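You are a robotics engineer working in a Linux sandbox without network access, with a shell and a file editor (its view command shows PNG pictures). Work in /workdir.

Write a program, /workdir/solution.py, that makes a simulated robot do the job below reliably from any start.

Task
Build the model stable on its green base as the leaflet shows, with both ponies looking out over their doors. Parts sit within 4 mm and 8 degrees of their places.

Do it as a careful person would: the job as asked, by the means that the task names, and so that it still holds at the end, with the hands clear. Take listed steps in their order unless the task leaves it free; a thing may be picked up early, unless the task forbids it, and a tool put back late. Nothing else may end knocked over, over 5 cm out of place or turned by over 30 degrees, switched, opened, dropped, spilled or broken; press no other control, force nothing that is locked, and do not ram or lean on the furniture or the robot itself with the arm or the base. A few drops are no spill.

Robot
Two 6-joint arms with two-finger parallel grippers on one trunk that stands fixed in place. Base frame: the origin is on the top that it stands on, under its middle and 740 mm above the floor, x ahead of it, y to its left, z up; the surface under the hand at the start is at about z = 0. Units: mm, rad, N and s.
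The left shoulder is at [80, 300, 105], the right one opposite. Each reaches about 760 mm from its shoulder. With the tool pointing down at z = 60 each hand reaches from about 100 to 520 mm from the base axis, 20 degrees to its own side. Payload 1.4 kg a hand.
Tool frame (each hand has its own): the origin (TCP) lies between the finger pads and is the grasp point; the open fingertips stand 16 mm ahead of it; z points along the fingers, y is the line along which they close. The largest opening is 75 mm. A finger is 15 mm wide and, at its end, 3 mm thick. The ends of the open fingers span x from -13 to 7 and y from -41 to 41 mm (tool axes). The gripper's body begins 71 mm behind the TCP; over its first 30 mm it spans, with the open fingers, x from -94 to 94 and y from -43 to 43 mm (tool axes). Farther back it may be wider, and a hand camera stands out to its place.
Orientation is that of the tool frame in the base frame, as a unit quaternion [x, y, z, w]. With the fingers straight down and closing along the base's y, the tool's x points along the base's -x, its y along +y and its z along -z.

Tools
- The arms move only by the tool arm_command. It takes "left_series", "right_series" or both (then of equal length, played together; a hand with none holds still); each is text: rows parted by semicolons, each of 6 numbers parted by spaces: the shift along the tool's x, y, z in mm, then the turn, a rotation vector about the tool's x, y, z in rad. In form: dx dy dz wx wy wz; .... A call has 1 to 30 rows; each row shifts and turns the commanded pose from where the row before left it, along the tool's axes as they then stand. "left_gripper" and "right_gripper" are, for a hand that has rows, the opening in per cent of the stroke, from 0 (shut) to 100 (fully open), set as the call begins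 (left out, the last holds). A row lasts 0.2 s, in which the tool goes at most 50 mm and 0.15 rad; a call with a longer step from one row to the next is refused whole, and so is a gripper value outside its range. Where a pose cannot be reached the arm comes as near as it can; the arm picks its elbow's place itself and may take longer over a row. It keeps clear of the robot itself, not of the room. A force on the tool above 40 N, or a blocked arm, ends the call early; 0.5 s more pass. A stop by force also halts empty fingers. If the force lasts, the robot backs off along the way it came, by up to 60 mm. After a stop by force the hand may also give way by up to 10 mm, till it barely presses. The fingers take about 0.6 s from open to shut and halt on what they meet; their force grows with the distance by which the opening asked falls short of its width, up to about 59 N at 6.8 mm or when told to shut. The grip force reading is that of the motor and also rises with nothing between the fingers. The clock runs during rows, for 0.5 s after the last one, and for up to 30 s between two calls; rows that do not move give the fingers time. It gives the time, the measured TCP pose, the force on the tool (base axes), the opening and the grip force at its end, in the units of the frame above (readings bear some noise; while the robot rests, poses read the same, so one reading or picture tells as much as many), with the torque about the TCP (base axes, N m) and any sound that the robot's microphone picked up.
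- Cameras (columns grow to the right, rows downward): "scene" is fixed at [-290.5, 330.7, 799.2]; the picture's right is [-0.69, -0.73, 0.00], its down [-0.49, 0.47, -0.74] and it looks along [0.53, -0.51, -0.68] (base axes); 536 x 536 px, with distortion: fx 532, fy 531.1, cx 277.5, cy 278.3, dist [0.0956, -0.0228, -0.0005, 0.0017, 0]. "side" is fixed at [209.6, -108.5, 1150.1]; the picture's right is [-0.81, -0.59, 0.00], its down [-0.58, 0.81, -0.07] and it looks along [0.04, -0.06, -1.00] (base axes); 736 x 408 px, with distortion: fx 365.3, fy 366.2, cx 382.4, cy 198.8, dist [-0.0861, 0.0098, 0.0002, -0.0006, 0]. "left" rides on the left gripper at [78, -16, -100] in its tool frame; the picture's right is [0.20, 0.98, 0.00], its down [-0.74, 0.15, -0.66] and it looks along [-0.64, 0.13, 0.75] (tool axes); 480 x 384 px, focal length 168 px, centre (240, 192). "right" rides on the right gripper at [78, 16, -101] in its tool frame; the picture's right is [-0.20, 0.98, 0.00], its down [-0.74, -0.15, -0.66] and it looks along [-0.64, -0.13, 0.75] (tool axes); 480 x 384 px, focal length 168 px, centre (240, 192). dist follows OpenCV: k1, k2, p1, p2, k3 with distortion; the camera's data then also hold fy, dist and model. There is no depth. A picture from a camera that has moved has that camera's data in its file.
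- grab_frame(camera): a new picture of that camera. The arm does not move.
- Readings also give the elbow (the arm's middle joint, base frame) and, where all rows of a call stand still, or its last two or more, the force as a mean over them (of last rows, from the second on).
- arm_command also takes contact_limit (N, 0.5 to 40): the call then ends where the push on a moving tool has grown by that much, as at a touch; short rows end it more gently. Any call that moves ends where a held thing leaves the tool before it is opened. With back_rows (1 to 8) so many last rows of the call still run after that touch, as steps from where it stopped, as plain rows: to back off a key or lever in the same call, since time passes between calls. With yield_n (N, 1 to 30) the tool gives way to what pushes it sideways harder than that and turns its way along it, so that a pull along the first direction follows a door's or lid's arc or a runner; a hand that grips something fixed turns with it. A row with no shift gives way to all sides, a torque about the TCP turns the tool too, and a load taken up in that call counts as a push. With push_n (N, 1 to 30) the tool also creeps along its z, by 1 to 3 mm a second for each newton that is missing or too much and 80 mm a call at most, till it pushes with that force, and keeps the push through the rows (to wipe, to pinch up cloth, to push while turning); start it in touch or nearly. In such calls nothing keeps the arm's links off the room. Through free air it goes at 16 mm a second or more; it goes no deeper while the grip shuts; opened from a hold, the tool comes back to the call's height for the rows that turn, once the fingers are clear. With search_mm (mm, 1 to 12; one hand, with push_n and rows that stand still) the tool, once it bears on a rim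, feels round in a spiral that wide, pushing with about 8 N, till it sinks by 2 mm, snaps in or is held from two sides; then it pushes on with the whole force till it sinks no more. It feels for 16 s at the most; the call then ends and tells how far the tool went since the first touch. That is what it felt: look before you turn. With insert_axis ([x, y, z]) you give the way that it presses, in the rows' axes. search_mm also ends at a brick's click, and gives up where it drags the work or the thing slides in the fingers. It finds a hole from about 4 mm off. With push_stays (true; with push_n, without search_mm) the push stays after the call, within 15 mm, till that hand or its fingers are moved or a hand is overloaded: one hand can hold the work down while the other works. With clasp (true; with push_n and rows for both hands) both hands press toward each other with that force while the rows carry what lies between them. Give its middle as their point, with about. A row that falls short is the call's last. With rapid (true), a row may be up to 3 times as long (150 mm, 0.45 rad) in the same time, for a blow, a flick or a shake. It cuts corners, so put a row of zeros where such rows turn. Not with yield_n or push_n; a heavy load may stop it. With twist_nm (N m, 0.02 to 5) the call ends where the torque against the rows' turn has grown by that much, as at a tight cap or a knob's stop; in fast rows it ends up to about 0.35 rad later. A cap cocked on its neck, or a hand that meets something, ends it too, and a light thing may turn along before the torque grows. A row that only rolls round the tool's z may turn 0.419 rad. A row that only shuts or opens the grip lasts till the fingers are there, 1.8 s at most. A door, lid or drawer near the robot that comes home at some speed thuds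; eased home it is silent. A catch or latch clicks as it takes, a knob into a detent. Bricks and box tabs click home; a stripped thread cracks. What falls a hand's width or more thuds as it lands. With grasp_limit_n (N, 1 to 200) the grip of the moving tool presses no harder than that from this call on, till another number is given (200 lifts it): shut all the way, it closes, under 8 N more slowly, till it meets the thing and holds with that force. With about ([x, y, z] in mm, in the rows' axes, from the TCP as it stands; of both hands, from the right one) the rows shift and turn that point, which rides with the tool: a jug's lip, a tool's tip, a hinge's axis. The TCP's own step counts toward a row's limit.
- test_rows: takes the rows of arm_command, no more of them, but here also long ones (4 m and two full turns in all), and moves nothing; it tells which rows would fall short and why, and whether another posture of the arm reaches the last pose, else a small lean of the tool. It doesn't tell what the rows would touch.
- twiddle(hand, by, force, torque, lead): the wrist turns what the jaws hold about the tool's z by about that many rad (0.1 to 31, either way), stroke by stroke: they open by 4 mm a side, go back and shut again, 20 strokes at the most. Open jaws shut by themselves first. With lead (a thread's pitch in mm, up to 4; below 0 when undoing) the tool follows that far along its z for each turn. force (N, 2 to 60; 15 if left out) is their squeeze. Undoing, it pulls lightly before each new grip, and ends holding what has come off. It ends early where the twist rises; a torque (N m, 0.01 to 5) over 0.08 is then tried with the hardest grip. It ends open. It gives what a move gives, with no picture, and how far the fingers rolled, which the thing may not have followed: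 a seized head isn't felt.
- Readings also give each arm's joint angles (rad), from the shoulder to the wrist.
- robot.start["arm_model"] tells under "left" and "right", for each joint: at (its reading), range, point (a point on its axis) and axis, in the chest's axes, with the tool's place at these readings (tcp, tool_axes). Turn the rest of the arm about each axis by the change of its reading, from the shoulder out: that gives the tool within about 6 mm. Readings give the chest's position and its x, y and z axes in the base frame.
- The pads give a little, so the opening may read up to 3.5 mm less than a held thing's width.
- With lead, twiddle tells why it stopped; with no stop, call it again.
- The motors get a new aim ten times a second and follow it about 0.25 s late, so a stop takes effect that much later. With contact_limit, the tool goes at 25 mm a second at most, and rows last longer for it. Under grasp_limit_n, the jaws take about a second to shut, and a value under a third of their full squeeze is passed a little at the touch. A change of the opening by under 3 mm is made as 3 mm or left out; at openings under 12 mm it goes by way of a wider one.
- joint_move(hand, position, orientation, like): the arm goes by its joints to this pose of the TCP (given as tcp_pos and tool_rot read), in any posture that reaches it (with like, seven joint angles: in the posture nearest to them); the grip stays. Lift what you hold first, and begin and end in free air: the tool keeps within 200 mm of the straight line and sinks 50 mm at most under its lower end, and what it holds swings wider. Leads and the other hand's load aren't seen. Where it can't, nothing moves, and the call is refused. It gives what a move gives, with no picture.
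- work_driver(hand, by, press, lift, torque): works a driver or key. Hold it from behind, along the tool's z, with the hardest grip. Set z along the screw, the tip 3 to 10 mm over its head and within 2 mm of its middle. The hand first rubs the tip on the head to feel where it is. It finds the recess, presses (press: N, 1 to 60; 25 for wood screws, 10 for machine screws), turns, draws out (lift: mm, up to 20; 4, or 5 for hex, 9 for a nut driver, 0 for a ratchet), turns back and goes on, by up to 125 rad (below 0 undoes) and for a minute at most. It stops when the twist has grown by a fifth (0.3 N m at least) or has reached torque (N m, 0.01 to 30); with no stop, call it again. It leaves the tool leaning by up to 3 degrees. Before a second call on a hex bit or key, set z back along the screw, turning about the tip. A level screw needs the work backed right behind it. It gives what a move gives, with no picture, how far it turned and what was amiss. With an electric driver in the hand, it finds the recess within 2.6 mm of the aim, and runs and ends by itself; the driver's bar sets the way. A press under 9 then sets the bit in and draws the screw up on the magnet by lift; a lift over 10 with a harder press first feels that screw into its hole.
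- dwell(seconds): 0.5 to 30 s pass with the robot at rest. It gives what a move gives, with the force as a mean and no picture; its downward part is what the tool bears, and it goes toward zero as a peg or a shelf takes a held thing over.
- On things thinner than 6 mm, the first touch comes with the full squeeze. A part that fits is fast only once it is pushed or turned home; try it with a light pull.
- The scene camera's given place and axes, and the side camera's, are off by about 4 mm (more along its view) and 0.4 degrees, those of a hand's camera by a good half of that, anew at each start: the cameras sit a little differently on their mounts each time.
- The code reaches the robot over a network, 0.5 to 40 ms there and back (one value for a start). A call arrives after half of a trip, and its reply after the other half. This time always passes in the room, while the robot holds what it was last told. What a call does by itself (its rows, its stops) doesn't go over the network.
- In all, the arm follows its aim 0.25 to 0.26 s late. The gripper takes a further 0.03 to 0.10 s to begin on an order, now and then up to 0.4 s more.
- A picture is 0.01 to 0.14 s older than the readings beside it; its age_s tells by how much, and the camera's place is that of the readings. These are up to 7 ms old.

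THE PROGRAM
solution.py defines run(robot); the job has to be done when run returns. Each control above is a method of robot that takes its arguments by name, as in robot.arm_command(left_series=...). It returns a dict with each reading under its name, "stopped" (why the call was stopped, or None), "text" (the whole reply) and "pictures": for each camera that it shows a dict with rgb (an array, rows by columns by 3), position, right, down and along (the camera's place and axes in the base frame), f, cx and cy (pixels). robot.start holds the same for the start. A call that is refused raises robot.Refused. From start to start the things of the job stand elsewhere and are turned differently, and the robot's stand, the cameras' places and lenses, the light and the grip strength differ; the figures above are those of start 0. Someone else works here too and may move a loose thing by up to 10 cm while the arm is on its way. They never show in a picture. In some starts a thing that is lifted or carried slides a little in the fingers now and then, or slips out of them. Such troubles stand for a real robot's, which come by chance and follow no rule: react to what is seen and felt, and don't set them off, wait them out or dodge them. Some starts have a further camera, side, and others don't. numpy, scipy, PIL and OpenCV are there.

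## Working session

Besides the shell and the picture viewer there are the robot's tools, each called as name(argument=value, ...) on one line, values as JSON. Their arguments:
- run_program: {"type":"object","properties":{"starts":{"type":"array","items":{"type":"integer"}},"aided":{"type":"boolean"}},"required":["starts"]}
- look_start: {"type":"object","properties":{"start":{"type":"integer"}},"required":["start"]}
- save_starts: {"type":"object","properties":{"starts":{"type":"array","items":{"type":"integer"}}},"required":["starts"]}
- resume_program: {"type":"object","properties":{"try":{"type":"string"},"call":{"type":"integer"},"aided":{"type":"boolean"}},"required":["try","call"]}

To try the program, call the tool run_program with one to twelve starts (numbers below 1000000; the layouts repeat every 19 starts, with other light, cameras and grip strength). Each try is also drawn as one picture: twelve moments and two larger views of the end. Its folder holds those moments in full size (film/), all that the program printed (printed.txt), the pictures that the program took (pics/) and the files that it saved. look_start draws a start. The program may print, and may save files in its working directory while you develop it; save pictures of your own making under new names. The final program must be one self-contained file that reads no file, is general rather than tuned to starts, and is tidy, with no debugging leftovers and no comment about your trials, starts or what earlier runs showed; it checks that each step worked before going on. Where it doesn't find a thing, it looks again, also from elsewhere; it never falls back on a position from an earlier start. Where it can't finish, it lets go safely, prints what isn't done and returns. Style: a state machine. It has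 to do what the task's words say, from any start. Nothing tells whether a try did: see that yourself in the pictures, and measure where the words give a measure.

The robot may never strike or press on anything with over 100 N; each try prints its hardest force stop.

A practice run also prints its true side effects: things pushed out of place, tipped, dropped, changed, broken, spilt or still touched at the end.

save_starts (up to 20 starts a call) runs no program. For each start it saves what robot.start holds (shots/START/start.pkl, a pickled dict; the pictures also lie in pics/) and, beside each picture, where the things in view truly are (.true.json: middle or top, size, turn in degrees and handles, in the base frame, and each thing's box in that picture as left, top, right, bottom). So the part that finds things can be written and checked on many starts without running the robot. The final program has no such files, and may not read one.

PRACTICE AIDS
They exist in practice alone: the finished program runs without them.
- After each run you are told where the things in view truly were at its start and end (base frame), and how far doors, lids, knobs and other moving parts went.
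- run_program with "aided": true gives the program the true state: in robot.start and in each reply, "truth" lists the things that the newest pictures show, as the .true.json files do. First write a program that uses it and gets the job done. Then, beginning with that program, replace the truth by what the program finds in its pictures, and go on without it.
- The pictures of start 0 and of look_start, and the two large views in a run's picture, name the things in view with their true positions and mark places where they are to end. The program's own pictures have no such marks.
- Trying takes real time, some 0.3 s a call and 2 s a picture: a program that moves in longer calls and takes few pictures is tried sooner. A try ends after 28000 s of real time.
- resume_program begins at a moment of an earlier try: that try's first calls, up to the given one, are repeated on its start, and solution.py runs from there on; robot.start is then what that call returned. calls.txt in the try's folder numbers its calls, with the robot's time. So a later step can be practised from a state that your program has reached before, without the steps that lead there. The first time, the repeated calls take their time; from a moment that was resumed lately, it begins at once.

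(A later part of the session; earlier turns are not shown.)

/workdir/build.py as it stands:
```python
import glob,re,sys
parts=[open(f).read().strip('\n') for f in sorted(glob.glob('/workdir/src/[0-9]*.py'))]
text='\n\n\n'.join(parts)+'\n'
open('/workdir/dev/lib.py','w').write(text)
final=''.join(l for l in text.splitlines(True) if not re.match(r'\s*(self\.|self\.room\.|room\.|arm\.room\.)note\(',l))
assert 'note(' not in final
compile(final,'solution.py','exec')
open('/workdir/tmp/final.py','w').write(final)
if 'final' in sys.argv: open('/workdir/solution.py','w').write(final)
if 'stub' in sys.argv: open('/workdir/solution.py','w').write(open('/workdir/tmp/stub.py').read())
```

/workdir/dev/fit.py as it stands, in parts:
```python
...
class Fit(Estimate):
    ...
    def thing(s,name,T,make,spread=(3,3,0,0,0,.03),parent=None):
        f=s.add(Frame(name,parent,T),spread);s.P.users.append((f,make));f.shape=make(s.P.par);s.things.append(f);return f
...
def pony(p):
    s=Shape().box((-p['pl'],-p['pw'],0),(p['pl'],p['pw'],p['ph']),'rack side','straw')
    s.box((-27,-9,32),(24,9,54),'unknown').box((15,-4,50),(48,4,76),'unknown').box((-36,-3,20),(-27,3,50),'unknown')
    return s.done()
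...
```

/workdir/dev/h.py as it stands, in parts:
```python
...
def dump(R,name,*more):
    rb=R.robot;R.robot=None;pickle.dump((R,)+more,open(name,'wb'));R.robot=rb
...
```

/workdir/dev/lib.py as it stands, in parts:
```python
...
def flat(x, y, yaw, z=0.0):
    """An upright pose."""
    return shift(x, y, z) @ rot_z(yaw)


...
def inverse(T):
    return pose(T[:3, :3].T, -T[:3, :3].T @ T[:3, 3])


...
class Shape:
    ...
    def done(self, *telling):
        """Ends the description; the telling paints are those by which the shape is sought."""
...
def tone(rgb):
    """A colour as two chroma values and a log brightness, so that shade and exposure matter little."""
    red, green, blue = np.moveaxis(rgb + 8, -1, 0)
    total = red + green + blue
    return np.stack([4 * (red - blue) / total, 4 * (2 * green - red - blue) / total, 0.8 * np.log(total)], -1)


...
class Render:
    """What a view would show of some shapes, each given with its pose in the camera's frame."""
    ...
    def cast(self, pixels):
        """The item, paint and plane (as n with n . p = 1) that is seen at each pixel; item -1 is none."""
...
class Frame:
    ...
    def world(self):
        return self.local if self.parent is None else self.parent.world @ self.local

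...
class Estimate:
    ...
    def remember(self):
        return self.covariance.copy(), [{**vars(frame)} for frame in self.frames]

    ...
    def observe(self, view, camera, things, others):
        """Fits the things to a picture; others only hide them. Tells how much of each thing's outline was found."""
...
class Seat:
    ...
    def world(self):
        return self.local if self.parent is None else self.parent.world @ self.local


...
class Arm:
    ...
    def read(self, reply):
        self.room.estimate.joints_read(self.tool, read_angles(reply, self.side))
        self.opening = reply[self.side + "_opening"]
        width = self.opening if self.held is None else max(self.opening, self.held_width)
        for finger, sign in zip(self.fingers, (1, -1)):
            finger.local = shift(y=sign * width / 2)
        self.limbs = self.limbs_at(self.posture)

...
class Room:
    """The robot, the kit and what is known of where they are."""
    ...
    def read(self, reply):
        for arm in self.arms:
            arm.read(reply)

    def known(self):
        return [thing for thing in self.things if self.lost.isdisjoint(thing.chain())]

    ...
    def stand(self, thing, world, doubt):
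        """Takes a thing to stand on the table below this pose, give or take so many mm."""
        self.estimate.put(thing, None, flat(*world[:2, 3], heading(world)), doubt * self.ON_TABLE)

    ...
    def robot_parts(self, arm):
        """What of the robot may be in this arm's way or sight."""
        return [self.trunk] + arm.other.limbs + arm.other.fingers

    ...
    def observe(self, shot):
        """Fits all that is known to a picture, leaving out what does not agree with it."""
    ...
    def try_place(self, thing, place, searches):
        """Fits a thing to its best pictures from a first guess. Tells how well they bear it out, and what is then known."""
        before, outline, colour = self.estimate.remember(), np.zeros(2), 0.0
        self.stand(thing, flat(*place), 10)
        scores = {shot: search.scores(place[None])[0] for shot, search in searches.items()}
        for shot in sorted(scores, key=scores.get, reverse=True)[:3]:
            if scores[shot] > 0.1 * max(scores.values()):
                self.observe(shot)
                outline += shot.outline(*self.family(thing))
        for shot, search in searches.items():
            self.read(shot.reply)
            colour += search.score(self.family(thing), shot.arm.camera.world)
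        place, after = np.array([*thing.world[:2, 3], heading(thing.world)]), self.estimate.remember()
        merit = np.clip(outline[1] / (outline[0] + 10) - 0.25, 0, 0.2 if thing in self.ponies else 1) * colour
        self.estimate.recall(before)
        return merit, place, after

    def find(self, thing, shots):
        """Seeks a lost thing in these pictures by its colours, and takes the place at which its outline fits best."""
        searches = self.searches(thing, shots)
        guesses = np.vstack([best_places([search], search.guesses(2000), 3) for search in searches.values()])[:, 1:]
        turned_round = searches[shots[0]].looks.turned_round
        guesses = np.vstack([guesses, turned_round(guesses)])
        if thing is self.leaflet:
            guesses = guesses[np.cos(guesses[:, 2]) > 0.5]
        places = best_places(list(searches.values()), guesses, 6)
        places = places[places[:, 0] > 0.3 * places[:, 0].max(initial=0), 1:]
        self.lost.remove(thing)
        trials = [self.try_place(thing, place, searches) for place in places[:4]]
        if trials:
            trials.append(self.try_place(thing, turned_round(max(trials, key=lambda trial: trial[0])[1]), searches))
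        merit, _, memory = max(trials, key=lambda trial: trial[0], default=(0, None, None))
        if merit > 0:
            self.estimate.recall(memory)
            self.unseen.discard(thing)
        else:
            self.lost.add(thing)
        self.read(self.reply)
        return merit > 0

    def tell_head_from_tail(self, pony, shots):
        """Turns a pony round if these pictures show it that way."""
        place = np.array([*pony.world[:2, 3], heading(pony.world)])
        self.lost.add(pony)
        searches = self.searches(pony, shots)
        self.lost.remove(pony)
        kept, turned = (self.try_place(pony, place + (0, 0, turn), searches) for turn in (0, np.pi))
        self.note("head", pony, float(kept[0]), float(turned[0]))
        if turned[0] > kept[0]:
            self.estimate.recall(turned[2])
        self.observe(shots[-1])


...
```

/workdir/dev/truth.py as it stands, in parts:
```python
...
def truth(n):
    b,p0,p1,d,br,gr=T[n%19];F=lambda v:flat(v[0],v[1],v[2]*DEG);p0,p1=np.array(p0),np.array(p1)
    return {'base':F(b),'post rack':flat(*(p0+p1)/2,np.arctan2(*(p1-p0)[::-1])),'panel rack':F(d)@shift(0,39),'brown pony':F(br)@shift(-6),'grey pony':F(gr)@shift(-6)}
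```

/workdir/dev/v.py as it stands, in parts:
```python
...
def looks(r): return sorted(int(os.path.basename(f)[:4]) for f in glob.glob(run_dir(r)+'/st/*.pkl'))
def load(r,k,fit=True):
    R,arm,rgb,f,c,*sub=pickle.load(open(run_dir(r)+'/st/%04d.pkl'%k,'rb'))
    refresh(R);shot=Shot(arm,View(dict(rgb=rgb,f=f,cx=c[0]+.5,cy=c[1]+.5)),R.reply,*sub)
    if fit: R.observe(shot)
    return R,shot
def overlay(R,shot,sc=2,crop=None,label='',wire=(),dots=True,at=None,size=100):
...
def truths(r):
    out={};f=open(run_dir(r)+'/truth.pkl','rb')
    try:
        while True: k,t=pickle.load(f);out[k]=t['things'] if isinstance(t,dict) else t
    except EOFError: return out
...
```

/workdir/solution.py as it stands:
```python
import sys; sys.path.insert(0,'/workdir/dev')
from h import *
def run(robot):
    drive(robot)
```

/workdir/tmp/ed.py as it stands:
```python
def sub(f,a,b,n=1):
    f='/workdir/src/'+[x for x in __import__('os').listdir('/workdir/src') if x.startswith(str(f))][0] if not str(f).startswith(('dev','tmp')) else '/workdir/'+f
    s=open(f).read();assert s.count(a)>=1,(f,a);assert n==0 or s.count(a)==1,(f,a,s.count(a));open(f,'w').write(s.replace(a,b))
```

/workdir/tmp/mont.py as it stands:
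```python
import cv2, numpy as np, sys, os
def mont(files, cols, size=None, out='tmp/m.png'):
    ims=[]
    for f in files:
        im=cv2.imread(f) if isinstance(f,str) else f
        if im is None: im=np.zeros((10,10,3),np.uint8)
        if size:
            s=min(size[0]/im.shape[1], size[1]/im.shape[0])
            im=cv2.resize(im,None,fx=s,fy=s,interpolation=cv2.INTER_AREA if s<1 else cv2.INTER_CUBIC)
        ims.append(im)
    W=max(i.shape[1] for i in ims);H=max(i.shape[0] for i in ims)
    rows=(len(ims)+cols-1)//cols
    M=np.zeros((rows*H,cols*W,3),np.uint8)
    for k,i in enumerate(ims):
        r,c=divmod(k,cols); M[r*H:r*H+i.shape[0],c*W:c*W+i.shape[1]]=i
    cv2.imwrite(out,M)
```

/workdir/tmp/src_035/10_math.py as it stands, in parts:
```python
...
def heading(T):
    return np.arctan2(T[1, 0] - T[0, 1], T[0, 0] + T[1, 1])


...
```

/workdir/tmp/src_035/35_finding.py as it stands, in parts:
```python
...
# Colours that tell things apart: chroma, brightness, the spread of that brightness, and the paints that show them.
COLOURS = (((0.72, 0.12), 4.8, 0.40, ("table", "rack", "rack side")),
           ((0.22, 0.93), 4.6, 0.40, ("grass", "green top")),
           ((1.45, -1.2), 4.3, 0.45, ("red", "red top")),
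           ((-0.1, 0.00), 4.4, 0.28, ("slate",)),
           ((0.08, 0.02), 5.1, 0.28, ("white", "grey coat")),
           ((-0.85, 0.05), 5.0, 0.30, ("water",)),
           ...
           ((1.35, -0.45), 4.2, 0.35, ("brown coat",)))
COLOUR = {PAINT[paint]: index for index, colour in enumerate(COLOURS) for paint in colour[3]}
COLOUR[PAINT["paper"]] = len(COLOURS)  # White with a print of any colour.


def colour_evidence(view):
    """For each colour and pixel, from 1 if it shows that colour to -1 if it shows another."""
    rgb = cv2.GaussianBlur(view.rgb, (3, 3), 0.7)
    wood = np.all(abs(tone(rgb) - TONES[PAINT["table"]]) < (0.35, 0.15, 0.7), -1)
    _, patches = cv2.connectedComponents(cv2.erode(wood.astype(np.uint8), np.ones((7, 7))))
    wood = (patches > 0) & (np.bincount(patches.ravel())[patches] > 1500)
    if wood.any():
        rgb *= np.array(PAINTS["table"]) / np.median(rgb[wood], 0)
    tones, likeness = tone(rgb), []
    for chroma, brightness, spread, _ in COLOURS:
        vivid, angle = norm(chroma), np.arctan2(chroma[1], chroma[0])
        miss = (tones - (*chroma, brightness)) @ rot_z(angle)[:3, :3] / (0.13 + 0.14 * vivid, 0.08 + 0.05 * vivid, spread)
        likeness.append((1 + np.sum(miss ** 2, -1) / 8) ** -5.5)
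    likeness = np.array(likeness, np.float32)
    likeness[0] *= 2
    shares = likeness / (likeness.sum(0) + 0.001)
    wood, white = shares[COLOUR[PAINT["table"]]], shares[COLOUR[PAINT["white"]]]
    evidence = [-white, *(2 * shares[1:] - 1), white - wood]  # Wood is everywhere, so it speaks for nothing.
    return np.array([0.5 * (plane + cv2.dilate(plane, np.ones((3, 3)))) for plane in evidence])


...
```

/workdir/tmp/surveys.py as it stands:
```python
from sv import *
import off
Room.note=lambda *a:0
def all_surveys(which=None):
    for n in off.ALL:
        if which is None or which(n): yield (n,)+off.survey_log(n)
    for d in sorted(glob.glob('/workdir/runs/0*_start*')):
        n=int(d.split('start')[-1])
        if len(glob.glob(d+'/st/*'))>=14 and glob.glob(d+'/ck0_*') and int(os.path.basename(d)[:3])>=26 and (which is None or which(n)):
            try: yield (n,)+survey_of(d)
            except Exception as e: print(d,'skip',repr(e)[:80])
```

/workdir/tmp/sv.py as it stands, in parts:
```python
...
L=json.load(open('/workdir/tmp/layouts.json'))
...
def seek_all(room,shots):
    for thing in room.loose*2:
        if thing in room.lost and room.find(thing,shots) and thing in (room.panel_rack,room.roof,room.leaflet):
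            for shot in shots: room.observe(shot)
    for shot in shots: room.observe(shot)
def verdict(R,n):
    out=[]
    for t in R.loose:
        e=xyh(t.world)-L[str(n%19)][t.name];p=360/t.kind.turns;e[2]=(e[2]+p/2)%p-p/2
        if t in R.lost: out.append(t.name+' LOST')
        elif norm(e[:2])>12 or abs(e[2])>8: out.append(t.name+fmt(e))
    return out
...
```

```bash
cd /workdir && cat tmp/t.py | head -50; sed -n 26,226p src/20_shapes.py | grep -n "def dots" -A25; grep -n "telling" src/20_shapes.py; grep -n "def post_rack_shape" -A22 src/20_shapes.py
```

```text
from v import *
best={}
for d in sorted(glob.glob('/workdir/runs/031_start2[12][70]')):
  for k in looks(d)[::2]:
    R,arm,rgb,f,c,*sub=pickle.load(open(d+'/st/%04d.pkl'%k,'rb'))
    for n,t in enumerate(R.things):
        if t.name not in('divider','door','roof','wall') or t not in R.known() or t.parent is arm.tool: continue
        if t.name=='wall' and n!=[i for i,x in enumerate(R.things) if x.name=='wall'][0]: continue
        if t.name=='door' and n!=len(R.things)-1: continue
        if d[-3:]!='217': continue
        T=inverse(arm.camera.world)@t.world;cam=inverse(T)[:3,3]
        q=np.array([(-52,0,0),(52,0,0),(52,0,100 if t.name!='door' else 56),(-52,0,100 if t.name!='door' else 56)])
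        P=apply(T,q)
        if P[:,2].min()<20: continue
        uv=P[:,:2]/P[:,2:]*f+c
        if uv.min()<0 or uv[:,0].max()>480 or uv[:,1].max()>250: continue
        view=View(dict(rgb=rgb,f=f,cx=c[0]+.5,cy=c[1]+.5));kn=R.known()+arm.fingers
        it=Render(view,[(x.shape,inverse(arm.camera.world)@x.world) for x in kn]).cast(np.random.dirichlet(np.ones(4),200)@uv)[0]
        a=cv2.contourArea(uv.astype('f4'))*np.mean(it==kn.index(t))**2;key=(t.name,cam[1]>0)
        if a>best.get(key,(0,))[0]: best[key]=(a,d,k,n)
ims=[]
for key,(a,d,k,n) in sorted(best.items()):
    if key[0]=='roof': continue
    R,s=load(d,k,False);t=R.things[n]
    ims.append(rectify(s,t.world@rot_z(np.pi*key[1])@shift(y=-2.5),-60,60,-5,110,3,200,'%s %s %d'%(*key,k)))
mont(ims,3)
56:    def dots(self, count, random):
57-        """Random points of its telling paints: places, normals as long as the area that each stands for, paints."""
58-        normals = np.cross(self.faces[:, 1], self.faces[:, 2]) * (1 - self.three[:, None] / 2)
59-        areas = norm(normals, axis=1)
60-        areas *= (normals[:, 2] > -0.9 * areas) & np.isin(self.paints, self.telling)
61-        face = random.choice(len(areas), count, p=areas / areas.sum())
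62-        parts = random.random((count, 2))
63-        parts = np.where((self.three[face] * parts.sum(1) > 1)[:, None], 1 - parts, parts)
64-        places = self.faces[face, 0] + np.einsum("nk,nkj->nj", parts, self.faces[face, 1:])
65-        return places, normals[face] / areas[face, None] * areas.sum() / count, self.paints[face]
66-
67-    def done(self, *telling):
68-        """Ends the description; the telling paints are those by which the shape is sought."""
69-        self.telling = [PAINT[paint] for paint in telling]
70-        self.faces, self.paints = np.array(self.faces), np.array(self.paints)
71-        self.three = np.array(self.three, np.float32)
72-        unique = {tuple(sorted(map(tuple, np.round(edge, 4)))): edge for edge in self.edges}
73-        self.edges = np.array(list(unique.values()))
74-        self.corners = np.array(list(itertools.product(*zip(self.edges.min((0, 1)), self.edges.max((0, 1))))))
75-        return self
76-
77-
78-# The kit. Each part's origin is the middle of its underside; the stable's front is the base's -y.
79-BASE_TOP, SOCKET_DEPTH, RECESS_DEPTH, RACK_TOP, RACK_FLOOR, VANE_DEPTH = 16.0, 11.0, 4.3, 19.5, 5.0, 16.3
80-POST_HEIGHT, PANEL_HALF, WALL_HEIGHT, DOOR_HEIGHT = 117.0, 50.5, 100.0, 56.0
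81-SOCKETS = [(x, y) for y in (80, -30) for x in (-110, 0, 110)]
22:        self.corners = self.telling = None
82:        """Random points of its telling paints: places, normals as long as the area that each stands for, paints."""
85:        areas *= (normals[:, 2] > -0.9 * areas) & np.isin(self.paints, self.telling)
92:    def done(self, *telling):
93:        """Ends the description; the telling paints are those by which the shape is sought."""
94:        self.telling = [PAINT[paint] for paint in telling]
139:def panel_shape(paint, height, prints, *telling):
146:    return shape.done(*telling)
120:def post_rack_shape():
121-    depth = RACK_TOP - RACK_FLOOR
122-    holes = [(x, 0, 20.4, 20.4, depth, "hole", "hole") for x in POST_HOLES] + [(VANE_HOLE, 0, 7.4, 7.4, depth, "hole", "hole")]
123-    return Shape().box((-139, -24, 0), (177, 24, RACK_TOP), "rack side", "rack", holes).done("rack", "rack side")
124-
125-
126-def panel_rack_shape():
127-    holes = [(0, y, 104.5, 7.2, RACK_TOP - RACK_FLOOR, "hole", "hole") for y in PANEL_SLOTS]
128-    return Shape().box((-58.1, -135.4, 0), (58.1, 135.4, RACK_TOP), "rack side", "rack", holes).done()
129-
130-
131-def post_shape():
132-    shape = Shape().box((-9, -9, 0), (9, 9, SOCKET_DEPTH), "white", solid=False)
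133-    shape.box((-4.1, -4.1, SOCKET_DEPTH), (4.1, 4.1, POST_HEIGHT), "groove", "white top", solid=False)
134-    for x, y in itertools.product((-9, 2.85), repeat=2):
135-        shape.box((x, y, SOCKET_DEPTH), (x + 6.15, y + 6.15, POST_HEIGHT), "white", "white top", solid=False)
136-    return shape.solid((-9, -9, 0), (9, 9, POST_HEIGHT)).done("white")
137-
138-
139-def panel_shape(paint, height, prints, *telling):
140-    """A panel with prints (half width, bottom, top, paint) on both faces, each over the one before."""
141-    shape = Shape().box((-PANEL_HALF, -2.5, 0), (PANEL_HALF, 2.5, height), paint, paint + " top")
142-    for layer, (half, bottom, top, colour) in enumerate(prints, 1):
```

```bash
cd /workdir && cat > tmp/a.py <<'E'
from surveys import *
ims=[]
for n,R,shots in all_surveys(lambda n:n in (235,242,3,7)):
    print(n,[np.median(s.view.rgb[270:380,215:300].reshape(-1,3),0).astype(int).tolist() for s in shots])
    for k in (1,5,8,12):
        im=shots[k].view.rgb[...,::-1].astype('u1').copy();cv2.rectangle(im,(215,270),(300,380),(0,0,255));ims.append(cv2.resize(im,None,fx=.7,fy=.7,interpolation=cv2.INTER_AREA))
mont(ims,4)
E
./r tmp/a.py
```

```text
3 [[59, 61, 63], [65, 68, 71], [60, 62, 64], [54, 56, 57], [41, 41, 41], [59, 60, 60], [59, 60, 60], [59, 62, 64], [65, 69, 73], [58, 62, 64], [48, 50, 51], [37, 38, 38], [61, 63, 64], [59, 61, 62]]
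7 [[78, 76, 71], [76, 76, 73], [70, 68, 64], [65, 63, 59], [49, 46, 42], [76, 72, 66], [76, 74, 68], [60, 58, 54], [66, 64, 60], [64, 61, 57], [66, 64, 59], [49, 46, 41], [61, 58, 53], [65, 60, 54]]
235 [[66, 65, 62], [69, 69, 66], [65, 64, 61], [59, 58, 55], [63, 61, 57], [63, 61, 55], [43, 41, 37], [70, 66, 58], [79, 75, 67], [68, 64, 56], [63, 59, 53], [61, 56, 49], [71, 67, 60], [47, 43, 36]]
242 [[61, 63, 63], [66, 68, 70], [54, 55, 56], [49, 51, 51], [52, 52, 52], [45, 45, 44], [44, 44, 42], [67, 68, 67], [62, 63, 62], [52, 52, 51], [48, 48, 46], [51, 52, 50], [56, 56, 54], [34, 33, 30]]
```

View /workdir/tmp/m.png

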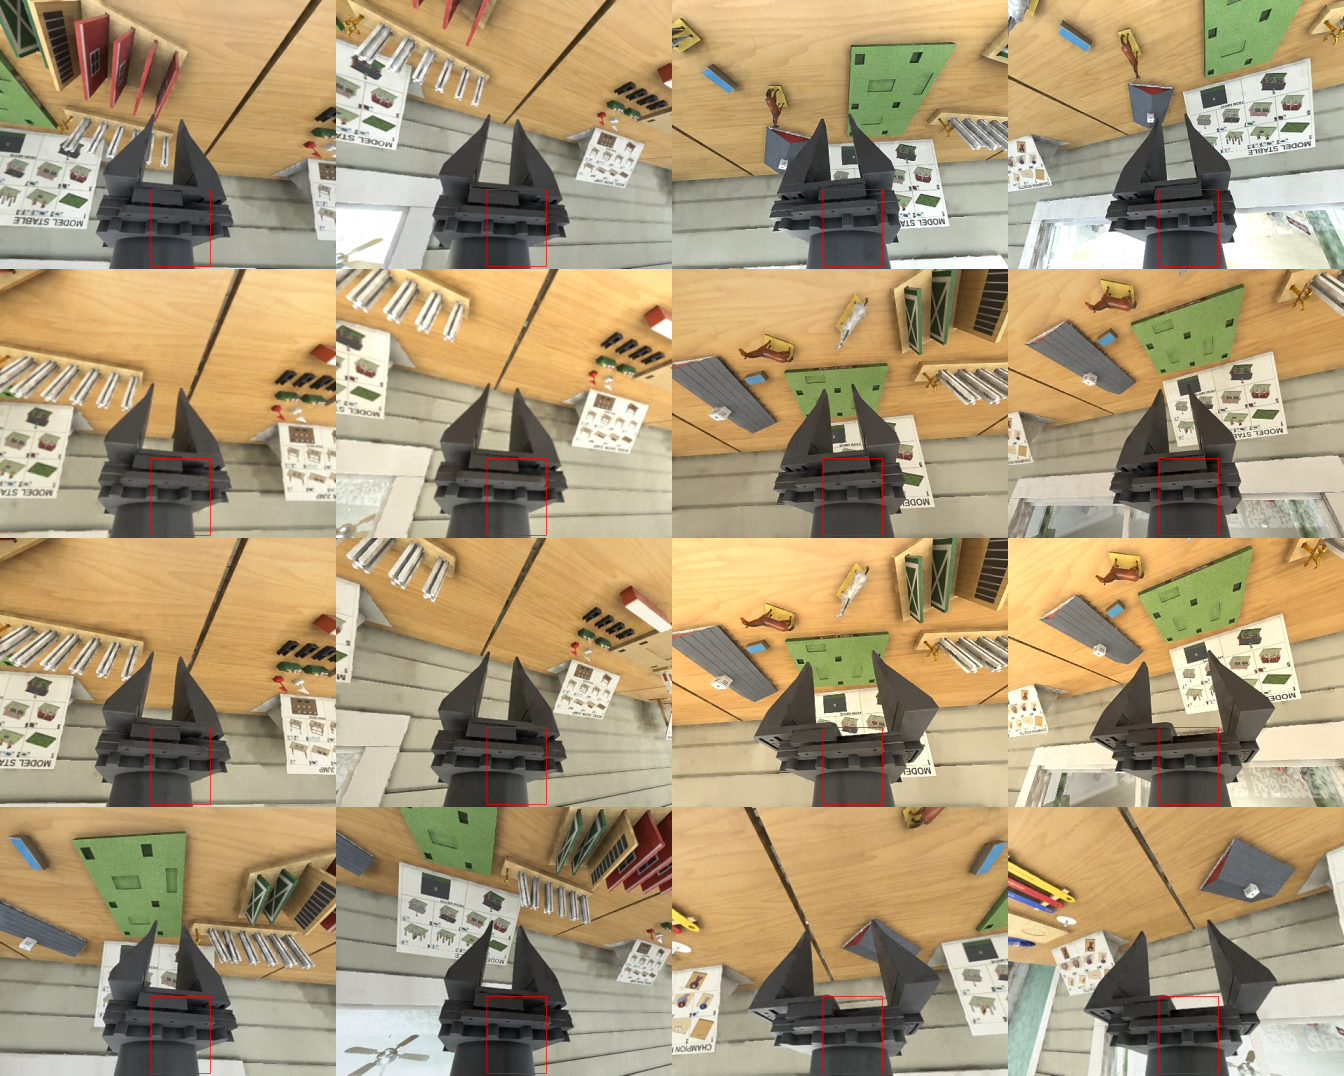

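```bash
cd /workdir && cat > tmp/a.py <<'E'
from surveys import *
import collections
data=collections.defaultdict(list)
L_=L
for n,R,shots in all_surveys():
    # place things from the layout table and fit
    for t in R.loose:
        R.stand(t,flat(*np.array(L[str(n%19)][t.name])*[1,1,DEG]),4);R.lost.discard(t);R.unseen.discard(t)
    for s in shots*2: R.observe(s)
    for s in shots:
        R.read(s.reply);arm=s.arm;back=inverse(arm.camera.world)
        fr=R.known()+arm.fingers+[arm.limbs[-1],R.table]+R.robot_parts(arm)
        rows,cols=np.mgrid[0:270:2,0:480:2]
        it,pa,_=Render(s.view,[(f.shape,back@f.world) for f in fr]).cast(np.column_stack([cols.ravel(),rows.ravel()]))
        pa=pa.reshape(rows.shape);rgb=cv2.GaussianBlur(s.view.rgb,(3,3),.7);g=np.median(rgb[270:380,215:300],(0,1));T=tone(rgb*g.mean()/g)[0:270:2,0:480:2]
        for name,k in PAINT.items():
            m=cv2.erode((pa==k).astype('u1'),np.ones((2,2)))>0
            if m.sum()>=6: data[name].append(np.r_[np.median(T[m],0),m.sum(),n])
pickle.dump(dict(data),open('tmp/tones.pkl','wb'))
np.set_printoptions(precision=2)
for name,v in data.items():
    v=np.array(v);print('%-11s %4d'%(name,len(v)),np.median(v[:,:3],0),np.percentile(v[:,:3],5,0),np.percentile(v[:,:3],95,0))
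E
time ./r tmp/a.py
```

```text
table        448 [0.72 0.11 4.97] [0.6  0.07 4.83] [0.81 0.15 5.12]
rack         277 [0.61 0.15 4.92] [0.52 0.1  4.7 ] [0.68 0.18 5.07]
rack side    287 [0.8  0.13 4.74] [0.71 0.1  4.55] [0.87 0.17 4.89]
grass        266 [0.32 0.87 4.81] [0.26 0.83 4.69] [0.37 0.91 4.94]
grass side   163 [0.44 0.82 4.4 ] [0.3  0.49 4.14] [0.65 0.94 4.84]
socket       210 [0.31 0.85 4.19] [0.24 0.76 3.92] [0.47 1.22 4.45]
straw        212 [0.91 0.38 4.83] [0.8  0.28 4.68] [0.96 0.43 4.97]
white        360 [0.11 0.02 4.97] [-0.03 -0.02  4.76] [0.22 0.05 5.13]
red          287 [ 1.41 -1.1   4.26] [ 0.68 -1.29  3.98] [ 1.62 -0.54  4.62]
red top       94 [ 0.99 -0.87  4.8 ] [ 0.35 -1.08  4.58] [ 1.26 -0.29  5.11]
tan          190 [0.82 0.13 4.52] [0.7  0.04 4.3 ] [0.94 0.17 4.81]
green        150 [0.18 0.6  4.36] [0.05 0.15 4.09] [0.42 0.93 4.75]
bars         184 [0.34 0.01 4.19] [ 0.15 -0.13  3.79] [0.57 0.05 4.44]
slate        239 [-0.11 -0.03  4.65] [-0.2  -0.07  4.49] [-0.06 -0.01  4.81]
zinc side    162 [0.54 0.05 4.47] [0.24 0.01 4.28] [0.75 0.09 4.66]
finger       448 [0.11 0.01 4.25] [ 0.07 -0.01  3.96] [0.18 0.03 4.41]
paper        316 [0.08 0.05 5.15] [-0.03  0.01  4.98] [0.16 0.08 5.3 ]
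grey coat    171 [0.08 0.01 4.94] [-0.03 -0.02  4.73] [0.4  0.05 5.12]
unknown      448 [0.14 0.07 4.88] [0.04 0.02 4.62] [0.23 0.11 5.05]
gold          55 [1.52 0.25 4.51] [1.1  0.14 4.35] [1.82 0.33 4.8 ]
white top    119 [0.03 0.01 5.22] [-0.11 -0.05  5.01] [0.26 0.05 5.32]
green top     78 [0.07 0.73 4.53] [-0.05  0.27  4.3 ] [0.33 0.92 4.87]
water        137 [-0.88  0.07  4.94] [-1.03 -0.02  4.81] [-0.47  0.15  5.09]
brown coat   179 [ 0.97 -0.31  4.5 ] [ 0.65 -0.37  4.27] [ 1.16 -0.07  4.75]
groove        68 [0.1  0.02 4.85] [-0.01 -0.01  4.23] [0.2  0.07 5.17]
tan top       55 [0.57 0.17 5.08] [0.31 0.11 4.82] [0.71 0.29 5.22]
zinc           2 [-0.07 -0.02  4.99] [-0.12 -0.05  4.99] [-0.03 -0.    4.99]
real	4m0.039s
user	3m57.780s
sys	0m2.091s
```

```bash
cd /workdir && ls runs | tail -40 | tr '\n' ' '; cat > tmp/a.py <<'E'
from v import *
import collections
Room.note=lambda *a:0
data=collections.defaultdict(list);ims=[]
for d in sorted(glob.glob('/workdir/runs/03[15]_start*')):
  got=0
  for k in looks(d)[60::14]:
    R,s=load(d,k);arm=s.arm;back=inverse(arm.camera.world)
    fr=R.known()+arm.fingers+[arm.limbs[-1],R.table]+R.robot_parts(arm)
    rows,cols=np.mgrid[0:270,0:480]
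    it,pa,_=Render(s.view,[(f.shape,back@f.world) for f in fr]).cast(np.column_stack([cols.ravel(),rows.ravel()]))
    pa=pa.reshape(rows.shape);it=it.reshape(rows.shape);rgb=cv2.GaussianBlur(s.view.rgb,(3,3),.7);g=np.median(rgb[270:380,215:300],(0,1));T=tone(rgb*g.mean()/g)[0:270]
    for t in (R.post_rack,R.panel_rack):
        if t not in fr: continue
        m=cv2.erode(((pa==PAINT['hole'])&(it==fr.index(t))).astype('u1'),np.ones((2,2)))>0
        if m.sum()>=20: data[t.name].append(np.r_[np.median(T[m],0),m.sum()])
        if m.sum()>300 and got<2 and t is R.post_rack: got+=1;ims.append(overlay(R,s,1,label=d[-3:]+' %d'%k,dots=False))
np.set_printoptions(precision=2)
for name,v in data.items():
    v=np.array(v);print('%-11s %4d'%(name,len(v)),np.median(v[:,:3],0),np.percentile(v[:,:3],5,0),np.percentile(v[:,:3],95,0))
mont(ims[:12],3)
E
time ./r tmp/a.py
```

```text
026_start111 027_start0 029_start114 029_start116 029_start118 029_start123 030_start191 030_start193 030_start195 030_start196 030_start197 030_start199 031_start210 031_start214 031_start217 031_start219 031_start220 031_start221 032_start210 032_start217 032_start219 032_start221 033_start228 033_start231 034_start230 034_start232 034_start234 034_start235 034_start237 034_start241 034_start242 034_start244 034_start245 034_start246 034_start252 034_start254 035_start232 035_start234 035_start235 035_start242 post rack     67 [0.74 0.19 4.47] [0.46 0.1  4.25] [0.9  0.26 4.95]
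panel rack    47 [0.68 0.17 4.54] [0.23 0.09 4.27] [0.86 0.24 5.  ]
real	0m55.054s
user	0m52.010s
sys	0m2.916s
```

View /workdir/tmp/m.png

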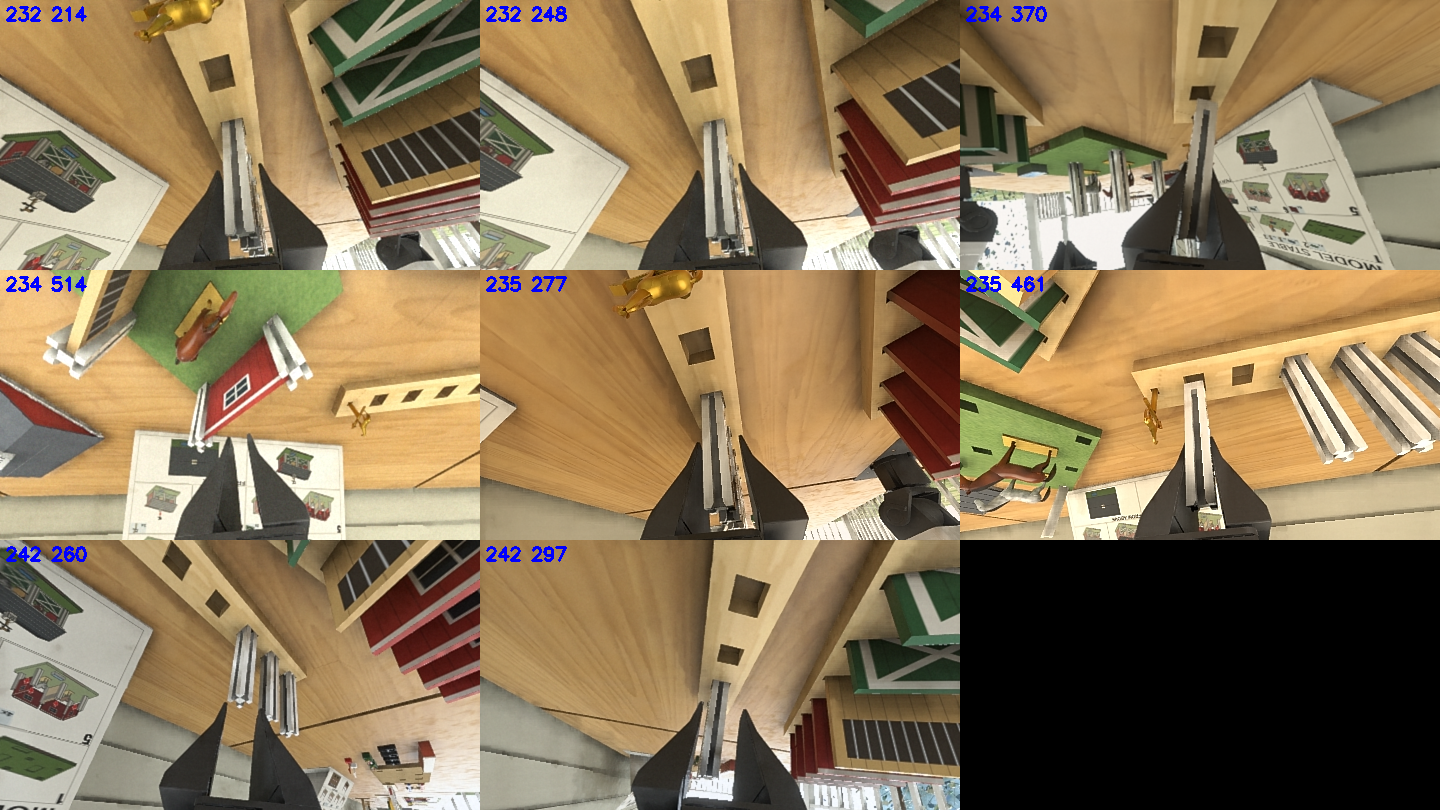

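```bash
cd /workdir && ./r - <<'E'
from ed import sub
s=open('src/35_finding.py').read()
a=s.index('COLOURS = (');b=s.index('COLOUR = {')
s=s[:a]+'''COLOURS = (((0.70, 0.12), 4.9, 0.22, ("table", "rack", "rack side")),
           ((0.26, 0.87), 4.7, 0.40, ("grass", "green top")),
           ((1.40, -1.1), 4.3, 0.45, ("red", "red top")),
           ((-0.14, -0.03), 4.55, 0.26, ("slate",)),
           ((0.12, 0.02), 5.1, 0.26, ("white", "grey coat")),
           ((-0.88, 0.07), 4.95, 0.30, ("water",)),
           ((0.92, 0.43), 4.85, 0.25, ("straw",)),
           ((1.55, 0.25), 4.55, 0.35, ("gold",)),
           ((1.15, -0.38), 4.4, 0.35, ("brown coat",)),
           ((0.74, 0.19), 4.3, 0.22, ("hole",)))
'''+s[b:]
a=s.index('    wood = np.all(abs(tone(rgb)');b=s.index('    for chroma, brightness, spread, _ in COLOURS')
s=s[:a]+'''    grey = np.median(rgb[GRIPPER_BODY], (0, 1))
    tones, likeness = tone(rgb * grey.mean() / grey), []
'''+s[b:]
s=s.replace('''# White with a print of any colour.
''','''# White with a print of any colour.
GRIPPER_BODY = np.s_[270:380, 215:300]  # These pixels of a hand's camera show a neutral grey.
''')
open('src/35_finding.py','w').write(s)
sub(20,'.done("rack", "rack side")','.done("rack", "rack side", "hole")')
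sub(20,'"rack side", "rack", holes).done()','"rack side", "rack", holes).done("hole")')
sub(60,'''        places = places[places[:, 0] > 0.3 * places[:, 0].max(initial=0), 1:]
        self.lost.remove(thing)
        trials = [self.try_place(thing, place, searches) for place in places[:4]]
''','''        places = list(places[places[:, 0] > 0.3 * places[:, 0].max(initial=0), 1:][:4])
        if thing not in self.unseen:
            places.append(place_of(thing.world))
        self.lost.remove(thing)
        trials = [self.try_place(thing, place, searches) for place in places]
''')
sub(60,'place, after = np.array([*thing.world[:2, 3], heading(thing.world)]), self.estimate.remember()','place, after = place_of(thing.world), self.estimate.remember()')
sub(60,'place = np.array([*pony.world[:2, 3], heading(pony.world)])','place = place_of(pony.world)')
sub(60,'flat(*world[:2, 3], heading(world))','flat(*place_of(world))')
E
grep -n "def heading" -A6 src/10_math.py; grep -n "heading(" src/*.py
```

```text
92:def heading(T):
93-    return np.arctan2(T[1, 0] - T[0, 1], T[0, 0] + T[1, 1])
94-
95-
96-def upright(T):
97-    return flat(T[0, 3], T[1, 3], heading(T), T[2, 3])
98-
src/10_math.py:92:def heading(T):
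src/10_math.py:97:    return flat(T[0, 3], T[1, 3], heading(T), T[2, 3])
```

```bash
cd /workdir && ./r - <<'E'
from ed import sub
sub(10,'''def upright(T):''','''def place_of(T):
    return np.array([T[0, 3], T[1, 3], heading(T)])


def upright(T):''')
sub(10,'flat(T[0, 3], T[1, 3], heading(T), T[2, 3])','flat(*place_of(T), T[2, 3])')
E
python build.py; cat > tmp/svall.py <<'E'
from surveys import *
par=int(sys.argv[1]);cnt=[0]
def which(n):
    cnt[0]+=1;return cnt[0]%2==par
for n,R,shots in all_surveys(which):
    t0=time.time();seek_all(R,shots);print(n,verdict(R,n),'%.0fs'%(time.time()-t0),end='; ',flush=True)
E
(./r tmp/svall.py 0 > tmp/o0.txt & ./r tmp/svall.py 1 > tmp/o1.txt; wait); cat tmp/o0.txt tmp/o1.txt
```

```text
Still running in the background as job /tmp/bash_jobs.1000/5641c301d9c9 (pid 4372).
```

```bash
cd /workdir && ls runs/034_start232 runs/034_start232/film | head -40; cat runs/034_start232/printed.txt | tail -5; grep rehearse runs/035_*/log.txt runs/031_*/log.txt | cut -c6-
```

```text
runs/034_start232:
st
035_start232/log.txt:35 rehearse [354.6 -355.1 0.0 -0.0 0.0 41.1] 54.48
035_start232/log.txt:35 rehearse [380.2 -352.9 0.0 -0.0 0.0 45.5] 56.44
035_start232/log.txt:35 rehearse [381.1 -367.7 0.0 -0.0 0.0 34.0] 56.36
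035_start234/log.txt:35 rehearse [312.0 -259.6 0.0 0.0 0.0 -131.9] 69.71
035_start234/log.txt:35 rehearse [293.7 -274.8 0.0 0.0 0.0 -137.8] 68.77
035_start234/log.txt:35 rehearse [339.3 -244.9 0.0 0.0 0.0 -124.2] 72.06
035_start235/log.txt:95 rehearse [394.1 -349.6 0.0 -0.0 -0.0 -53.4] 75.77
035_start235/log.txt:95 rehearse [404.4 -375.9 0.0 -0.0 -0.0 -59.1] 79.11
035_start235/log.txt:95 rehearse [404.6 -350.3 0.0 -0.0 -0.0 -65.4] 174.47
035_start242/log.txt:35 rehearse [300.7 188.9 -0.0 -0.0 -0.0 -162.3] 56.99
035_start242/log.txt:35 rehearse [323.8 196.9 -0.0 -0.0 -0.0 -156.5] 58.24
035_start242/log.txt:35 rehearse [291.5 167.3 -0.0 -0.0 -0.0 -167.7] 55.02ls: cannot access 'runs/034_start232/film': No such file or directory
cat: runs/034_start232/printed.txt: No such file or directory
grep: runs/031_*/log.txt: No such file or directory
```

```bash
cd /workdir && grep -H "SEEK\|TROUBLE" runs/0[23]*/log.txt | cut -c6-140 | head -60; cat tmp/o0.txt tmp/o1.txt
```

```text
029_start116/log.txt:791 TROUBLE the vane does not sit well
029_start123/log.txt:373 TROUBLE no hand can bring the divider to its place
029_start123/log.txt:375 TROUBLE no hand can bring the divider to its place
029_start123/log.txt:377 TROUBLE no hand can bring the divider to its place
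029_start123/log.txt:379 TROUBLE no hand can bring the divider to its place
029_start123/log.txt:381 TROUBLE no hand can bring the divider to its place
029_start123/log.txt:383 TROUBLE no hand can bring the divider to its place
029_start123/log.txt:385 TROUBLE no hand can bring the divider to its place
029_start123/log.txt:387 TROUBLE no hand can bring the divider to its place
030_start191/log.txt:38 TROUBLE the base is not where it was
030_start191/log.txt:44 SEEK base
030_start191/log.txt:723 TROUBLE the wall does not go in
030_start191/log.txt:1032 TROUBLE the roof does not go in
030_start191/log.txt:1092 TROUBLE the roof does not go in
030_start191/log.txt:1097 TROUBLE there is no place for the roof
030_start191/log.txt:1103 SEEK base
030_start191/log.txt:1103 TROUBLE the base is not where it was
030_start191/log.txt:1134 TROUBLE not found: base
030_start191/log.txt:1179 SEEK post rack
030_start191/log.txt:1179 TROUBLE the post rack is not where it was
030_start191/log.txt:1210 TROUBLE not found: post rack
030_start191/log.txt:1240 TROUBLE not found: post rack
030_start193/log.txt:168 TROUBLE the fingers do not get to the post
030_start193/log.txt:492 TROUBLE no hand can bring the wall to its place
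030_start195/log.txt:606 TROUBLE the base is not where it was
030_start195/log.txt:612 SEEK base
030_start195/log.txt:612 TROUBLE the base is not where it was
030_start195/log.txt:644 TROUBLE the panel rack is not where it was
030_start195/log.txt:650 SEEK panel rack
030_start195/log.txt:650 TROUBLE the panel rack is not where it was
030_start195/log.txt:680 TROUBLE not found: panel rack
030_start195/log.txt:711 TROUBLE not found: panel rack
030_start195/log.txt:741 TROUBLE not found: panel rack
030_start195/log.txt:772 TROUBLE not found: panel rack
030_start196/log.txt:38 TROUBLE the base is not where it was
030_start196/log.txt:44 SEEK base
030_start199/log.txt:703 TROUBLE the right hand finds no way
030_start199/log.txt:703 TROUBLE the right hand finds no way
030_start199/log.txt:703 TROUBLE the right hand finds no way
030_start199/log.txt:703 TROUBLE the right hand finds no way
035_start234/log.txt:858 TROUBLE the door does not go in
035_start234/log.txt:1147 TROUBLE the vane does not go in
035_start234/log.txt:1255 TROUBLE the vane does not go in
035_start234/log.txt:1385 TROUBLE the vane does not go in
035_start234/log.txt:1388 TROUBLE there is no place for the vane
035_start234/log.txt:1390 TROUBLE there is no place for the vane
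035_start234/log.txt:1392 TROUBLE there is no place for the vane
035_start234/log.txt:1394 TROUBLE there is no place for the vane
035_start234/log.txt:1396 TROUBLE there is no place for the vane
035_start235/log.txt:33 TROUBLE not found: roof
035_start235/log.txt:63 TROUBLE not found: roof
035_start235/log.txt:360 TROUBLE the post does not go in
035_start235/log.txt:425 TROUBLE the post does not go in
035_start242/log.txt:162 SEEK post rack
035_start242/log.txt:790 TROUBLE the roof does not go in
1 [] 40s; 3 [] 34s; 5 [] 39s; 7 [] 37s; 9 [] 39s; 11 [] 41s; 13 [] 45s; 16 [] 44s; 18 [] 42s; 101 [] 43s; 104 [] 41s; 106 ['brown pony[-0.2 -1.5 -179.2]'] 35s; 108 [] 45s; 111 [] 40s; 0 ['grey pony[-0.7 -0.3 170.0]'] 33s; 2 [] 33s; 4 [] 31s; 6 [] 36s; 8 [] 32s; 10 [] 41s; 12 [] 45s; 14 [] 36s; 17 [] 43s; 100 [] 40s; 102 ['leaflet[-1.4 28.4 -0.0]'] 45s; 105 [] 45s; 107 [] 41s; 109 [] 37s; 232 [] 44s; 
```

```bash
cd /workdir && cat > tmp/b.py <<'E'
from v import *
for d in sorted(glob.glob('/workdir/runs/0[23]*_start*')):
    if not os.path.exists(d+'/truth.pkl'): continue
    T=truths(d);last={};ev=[]
    for k in sorted(T):
        for name in ('stable base','brown pony','grey pony'):
            c=[t for t in T[k] if t['name']==name]
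            if c:
                p=np.array(c[0]['centre'])
                if name in last and norm(p-last[name][1])>15 and abs(p[2]-last[name][1][2])<2 and p[2]<45: ev.append((name,last[name][0],k,int(norm(p-last[name][1])),int(c[0]['yaw']-last[name][2])))
                last[name]=(k,p,c[0]['yaw'])
    print(d[-12:],ev)
E
./r tmp/b.py; sed -n '/^14[0-9] /,/^17[0-9] /p' runs/035_start242/log.txt | cut -c1-150 | head -30
```

```text
026_start100 []
026_start101 [('stable base', 45, 49, 25, -39)]
026_start102 [('stable base', 45, 49, 36, -23)]
026_start104 []
026_start105 []
026_start106 []
026_start107 []
026_start108 [('stable base', 45, 49, 32, -35)]
026_start109 [('stable base', 45, 49, 48, 8)]
026_start111 [('stable base', 45, 49, 31, 320)]
029_start114 [('stable base', 44, 48, 25, -19)]
029_start116 [('stable base', 44, 48, 38, 10)]
029_start118 [('stable base', 44, 48, 83, 23), ('stable base', 48, 50, 20, 3)]
029_start123 [('stable base', 44, 48, 21, -20)]
030_start191 [('stable base', 35, 38, 76, 1), ('stable base', 53, 57, 53, 22), ('stable base', 1118, 1121, 301, 12), ('stable base', 1148, 1151, 25, -21)]
030_start193 [('stable base', 44, 48, 28, -14)]
030_start195 [('stable base', 44, 48, 32, 30), ('stable base', 602, 606, 84, -3), ('stable base', 606, 608, 107, -35)]
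030_start196 [('stable base', 35, 38, 75, 1), ('stable base', 53, 57, 72, -48)]
030_start197 [('stable base', 44, 48, 52, 36)]
030_start199 [('stable base', 44, 48, 25, -318)]
035_start232 [('stable base', 44, 48, 71, 26)]
035_start234 [('stable base', 44, 48, 21, -46)]
035_start235 [('stable base', 104, 108, 52, 37)]
035_start242 [('stable base', 44, 48, 65, 4)]
142 refit grey pony 0.88 0.88
142 hold [10.7 -0.2 43.9 -179.2 -0.1 15.4] 38 38 399 372
144 hover [5.5 4.7 4.5 -3.3] [-12.4 -5.9 0.1] top 16.4
146 dip [5.5 4.7 -3.4 -3.3] [-12.4 -5.9 0.1] top 8.5
148 push [-0.4 0.5 -3.8 0.7] [-12.1 -5.7 -0.0] top 7.8
150 righted [-0.6 -0.4 -3.1 0.1] [-0.6 0.1 -0.3] top -2.9
152 lower [-0.6 -0.0 -3.3 -0.2] [-0.3 0.1 -0.2] top -3.2
155 > check cpu 82 rss 427 t 301
156 refit grey pony 0.74 0.74
156 left grey pony [-0.6 -0.2 0.4 0.1 0.1 -0.1] 22 20
156 > choose cpu 83 rss 427 t 301
156 > plan cpu 83 rss 427 t 301
158 refit post rack 0.77 0.77
158 inspect post 67 4 459 356
160 refit post rack 0.73 0.73
160 inspect post 64 3 436 320
162 refit post rack 0.82 0.82
162 inspect post 56 9 435 360
162 SEEK post rack
162 ===== post [-110.0 80.0] left True [38.0 0.0 65.8 173.9 -0.0 -46.6] 2.55
162 > pick cpu 89 rss 427 t 318
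167 take post [1.1 0.3 -0.3 0.2 0.2 -0.1] 48 29 153 89
169 take post [1.3 0.3 0.5 0.1 0.1 0.0] 58 35 177 106
171 take post [1.0 -0.2 -0.3 -0.1 0.3 -0.0] 68 29 207 117
```

```bash
cd /workdir && grep "=====" runs/035_start232/log.txt | cut -c1-110; cat tmp/why.py; sleep 100; cat tmp/o0.txt tmp/o1.txt | tr ';' '\n' | grep -v "\[\] "
```

```text
56 ===== trough [55.0 -72.0] right True [4.3 0.0 24.1 179.3 -0.0 -15.7] 4.04
88 ===== grey pony [55.0 25.0] right True [12.3 0.0 45.5 -0.0 -160.0 -0.0] 1.75
122 ===== brown pony [-55.0 25.0] right True [4.2 0.0 47.0 -0.0 -170.0 -0.0] 1.44
172 ===== post [110.0 -30.0] right True [26.0 0.0 71.4 177.3 -0.0 -31.3] 2.50
205 ===== post [110.0 80.0] right True [26.0 0.0 71.4 177.3 -0.0 -31.3] 2.25
239 ===== post [0.0 -30.0] right True [26.0 0.0 71.4 177.3 -0.0 -31.3] 2.17
273 ===== post [-110.0 -30.0] right True [38.0 0.0 65.8 173.9 -0.0 -46.6] 1.93
307 ===== post [0.0 80.0] right True [38.0 0.0 65.8 173.9 -0.0 -46.6] 1.83
343 ===== post [-110.0 80.0] right True [46.8 0.0 59.9 170.2 -0.0 -58.6] 1.99
378 ===== divider [0.0 25.0] right True [19.5 0.0 53.7 -0.0 -156.0 -0.0] 3.10
424 ===== wall [110.0 25.0] right True [19.5 0.0 53.7 -0.0 -156.0 -0.0] 3.64
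466 ===== wall [55.0 80.0] right True [12.8 0.0 55.7 -0.0 -163.0 -0.0] 3.18
517 ===== wall [-110.0 25.0] right True [19.5 0.0 53.7 -0.0 -156.0 -0.0] 2.89
562 ===== wall [-55.0 80.0] right True [19.5 0.0 53.7 -0.0 -156.0 -0.0] 2.90
610 ===== door [55.0 -30.0] right True [-12.5 0.0 55.0 -0.0 -163.0 -0.0] 5.10
649 ===== door [-55.0 -30.0] right True [49.1 0.0 33.5 -0.0 -144.0 -0.0] 4.84
697 ===== roof [0.0 25.0] right True [45.2 0.0 46.8 -101.5 -101.5 41.0] 4.37
731 ===== vane [0.0 0.0] right True [32.6 0.0 38.1 -0.0 -136.0 -0.0] 3.71
import sys
from h import *
from fake import *
def why(P,arm,grip,room_to_open,poses):
    hand=hand_balls(arm.side,grip.width+2*room_to_open)
    for T in poses:
        q=solve(arm.tool.shoulder,T@grip.pose,-9)
        if q is None: return 'far'
        if slack(q)<P.least[0]: return 'j%d%s'%(np.argmin(np.minimum(q-JOINT_LOW,JOINT_HIGH-q))+1,' %.2f'%slack(q))
        g=P.spaces[arm].arm_gaps(arm.tool,q,hand);nf=2*len(FINGER_BALLS)
        if g[:nf].min()<P.least[1]: return 'fing %.0f'%g[:nf].min()
        if g[-1]<P.least[2]: return 'own %.0f'%(g[-1]/2)
        if g[nf:].min()<P.least[2]: return 'body%d %.0f'%(g[nf:].argmin(),g[nf:].min())
    return 'OK'
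if __name__=='__main__':
  for n in map(int,sys.argv[1].split(',')):
    job=pickle.load(open('/workdir/tmp/fakejob%d.pkl'%n,'rb'));R=refresh(job.room);t=job.thing;P=Planner(R,t);g=job.goal
    print(n,t.name,xyh(t.world),'goal',xyh(g.world),'base',xyh(R.base.world))
    for arm in R.arms:
        d=t.seat.depth if t.seat else 0
        print(arm.side,'take',[why(P,arm,gr,t.kind.room,[t.world,shift(z=d+8)@t.world])+('' if P.way_in(arm,gr,t.world,t.kind.room) is not None else '*') for gr in t.kind.grips])
        print(arm.side,'set',[why(P,arm,gr,RELEASE,[shift(z=z)@g.world for z in (0,g.depth+14)]) for gr in t.kind.grips])
 106 ['brown pony[-0.2 -1.5 -179.2]'] 35s
 0 ['grey pony[-0.7 -0.3 170.0]'] 33s
 102 ['leaflet[-1.4 28.4 -0.0]'] 45s
 
```

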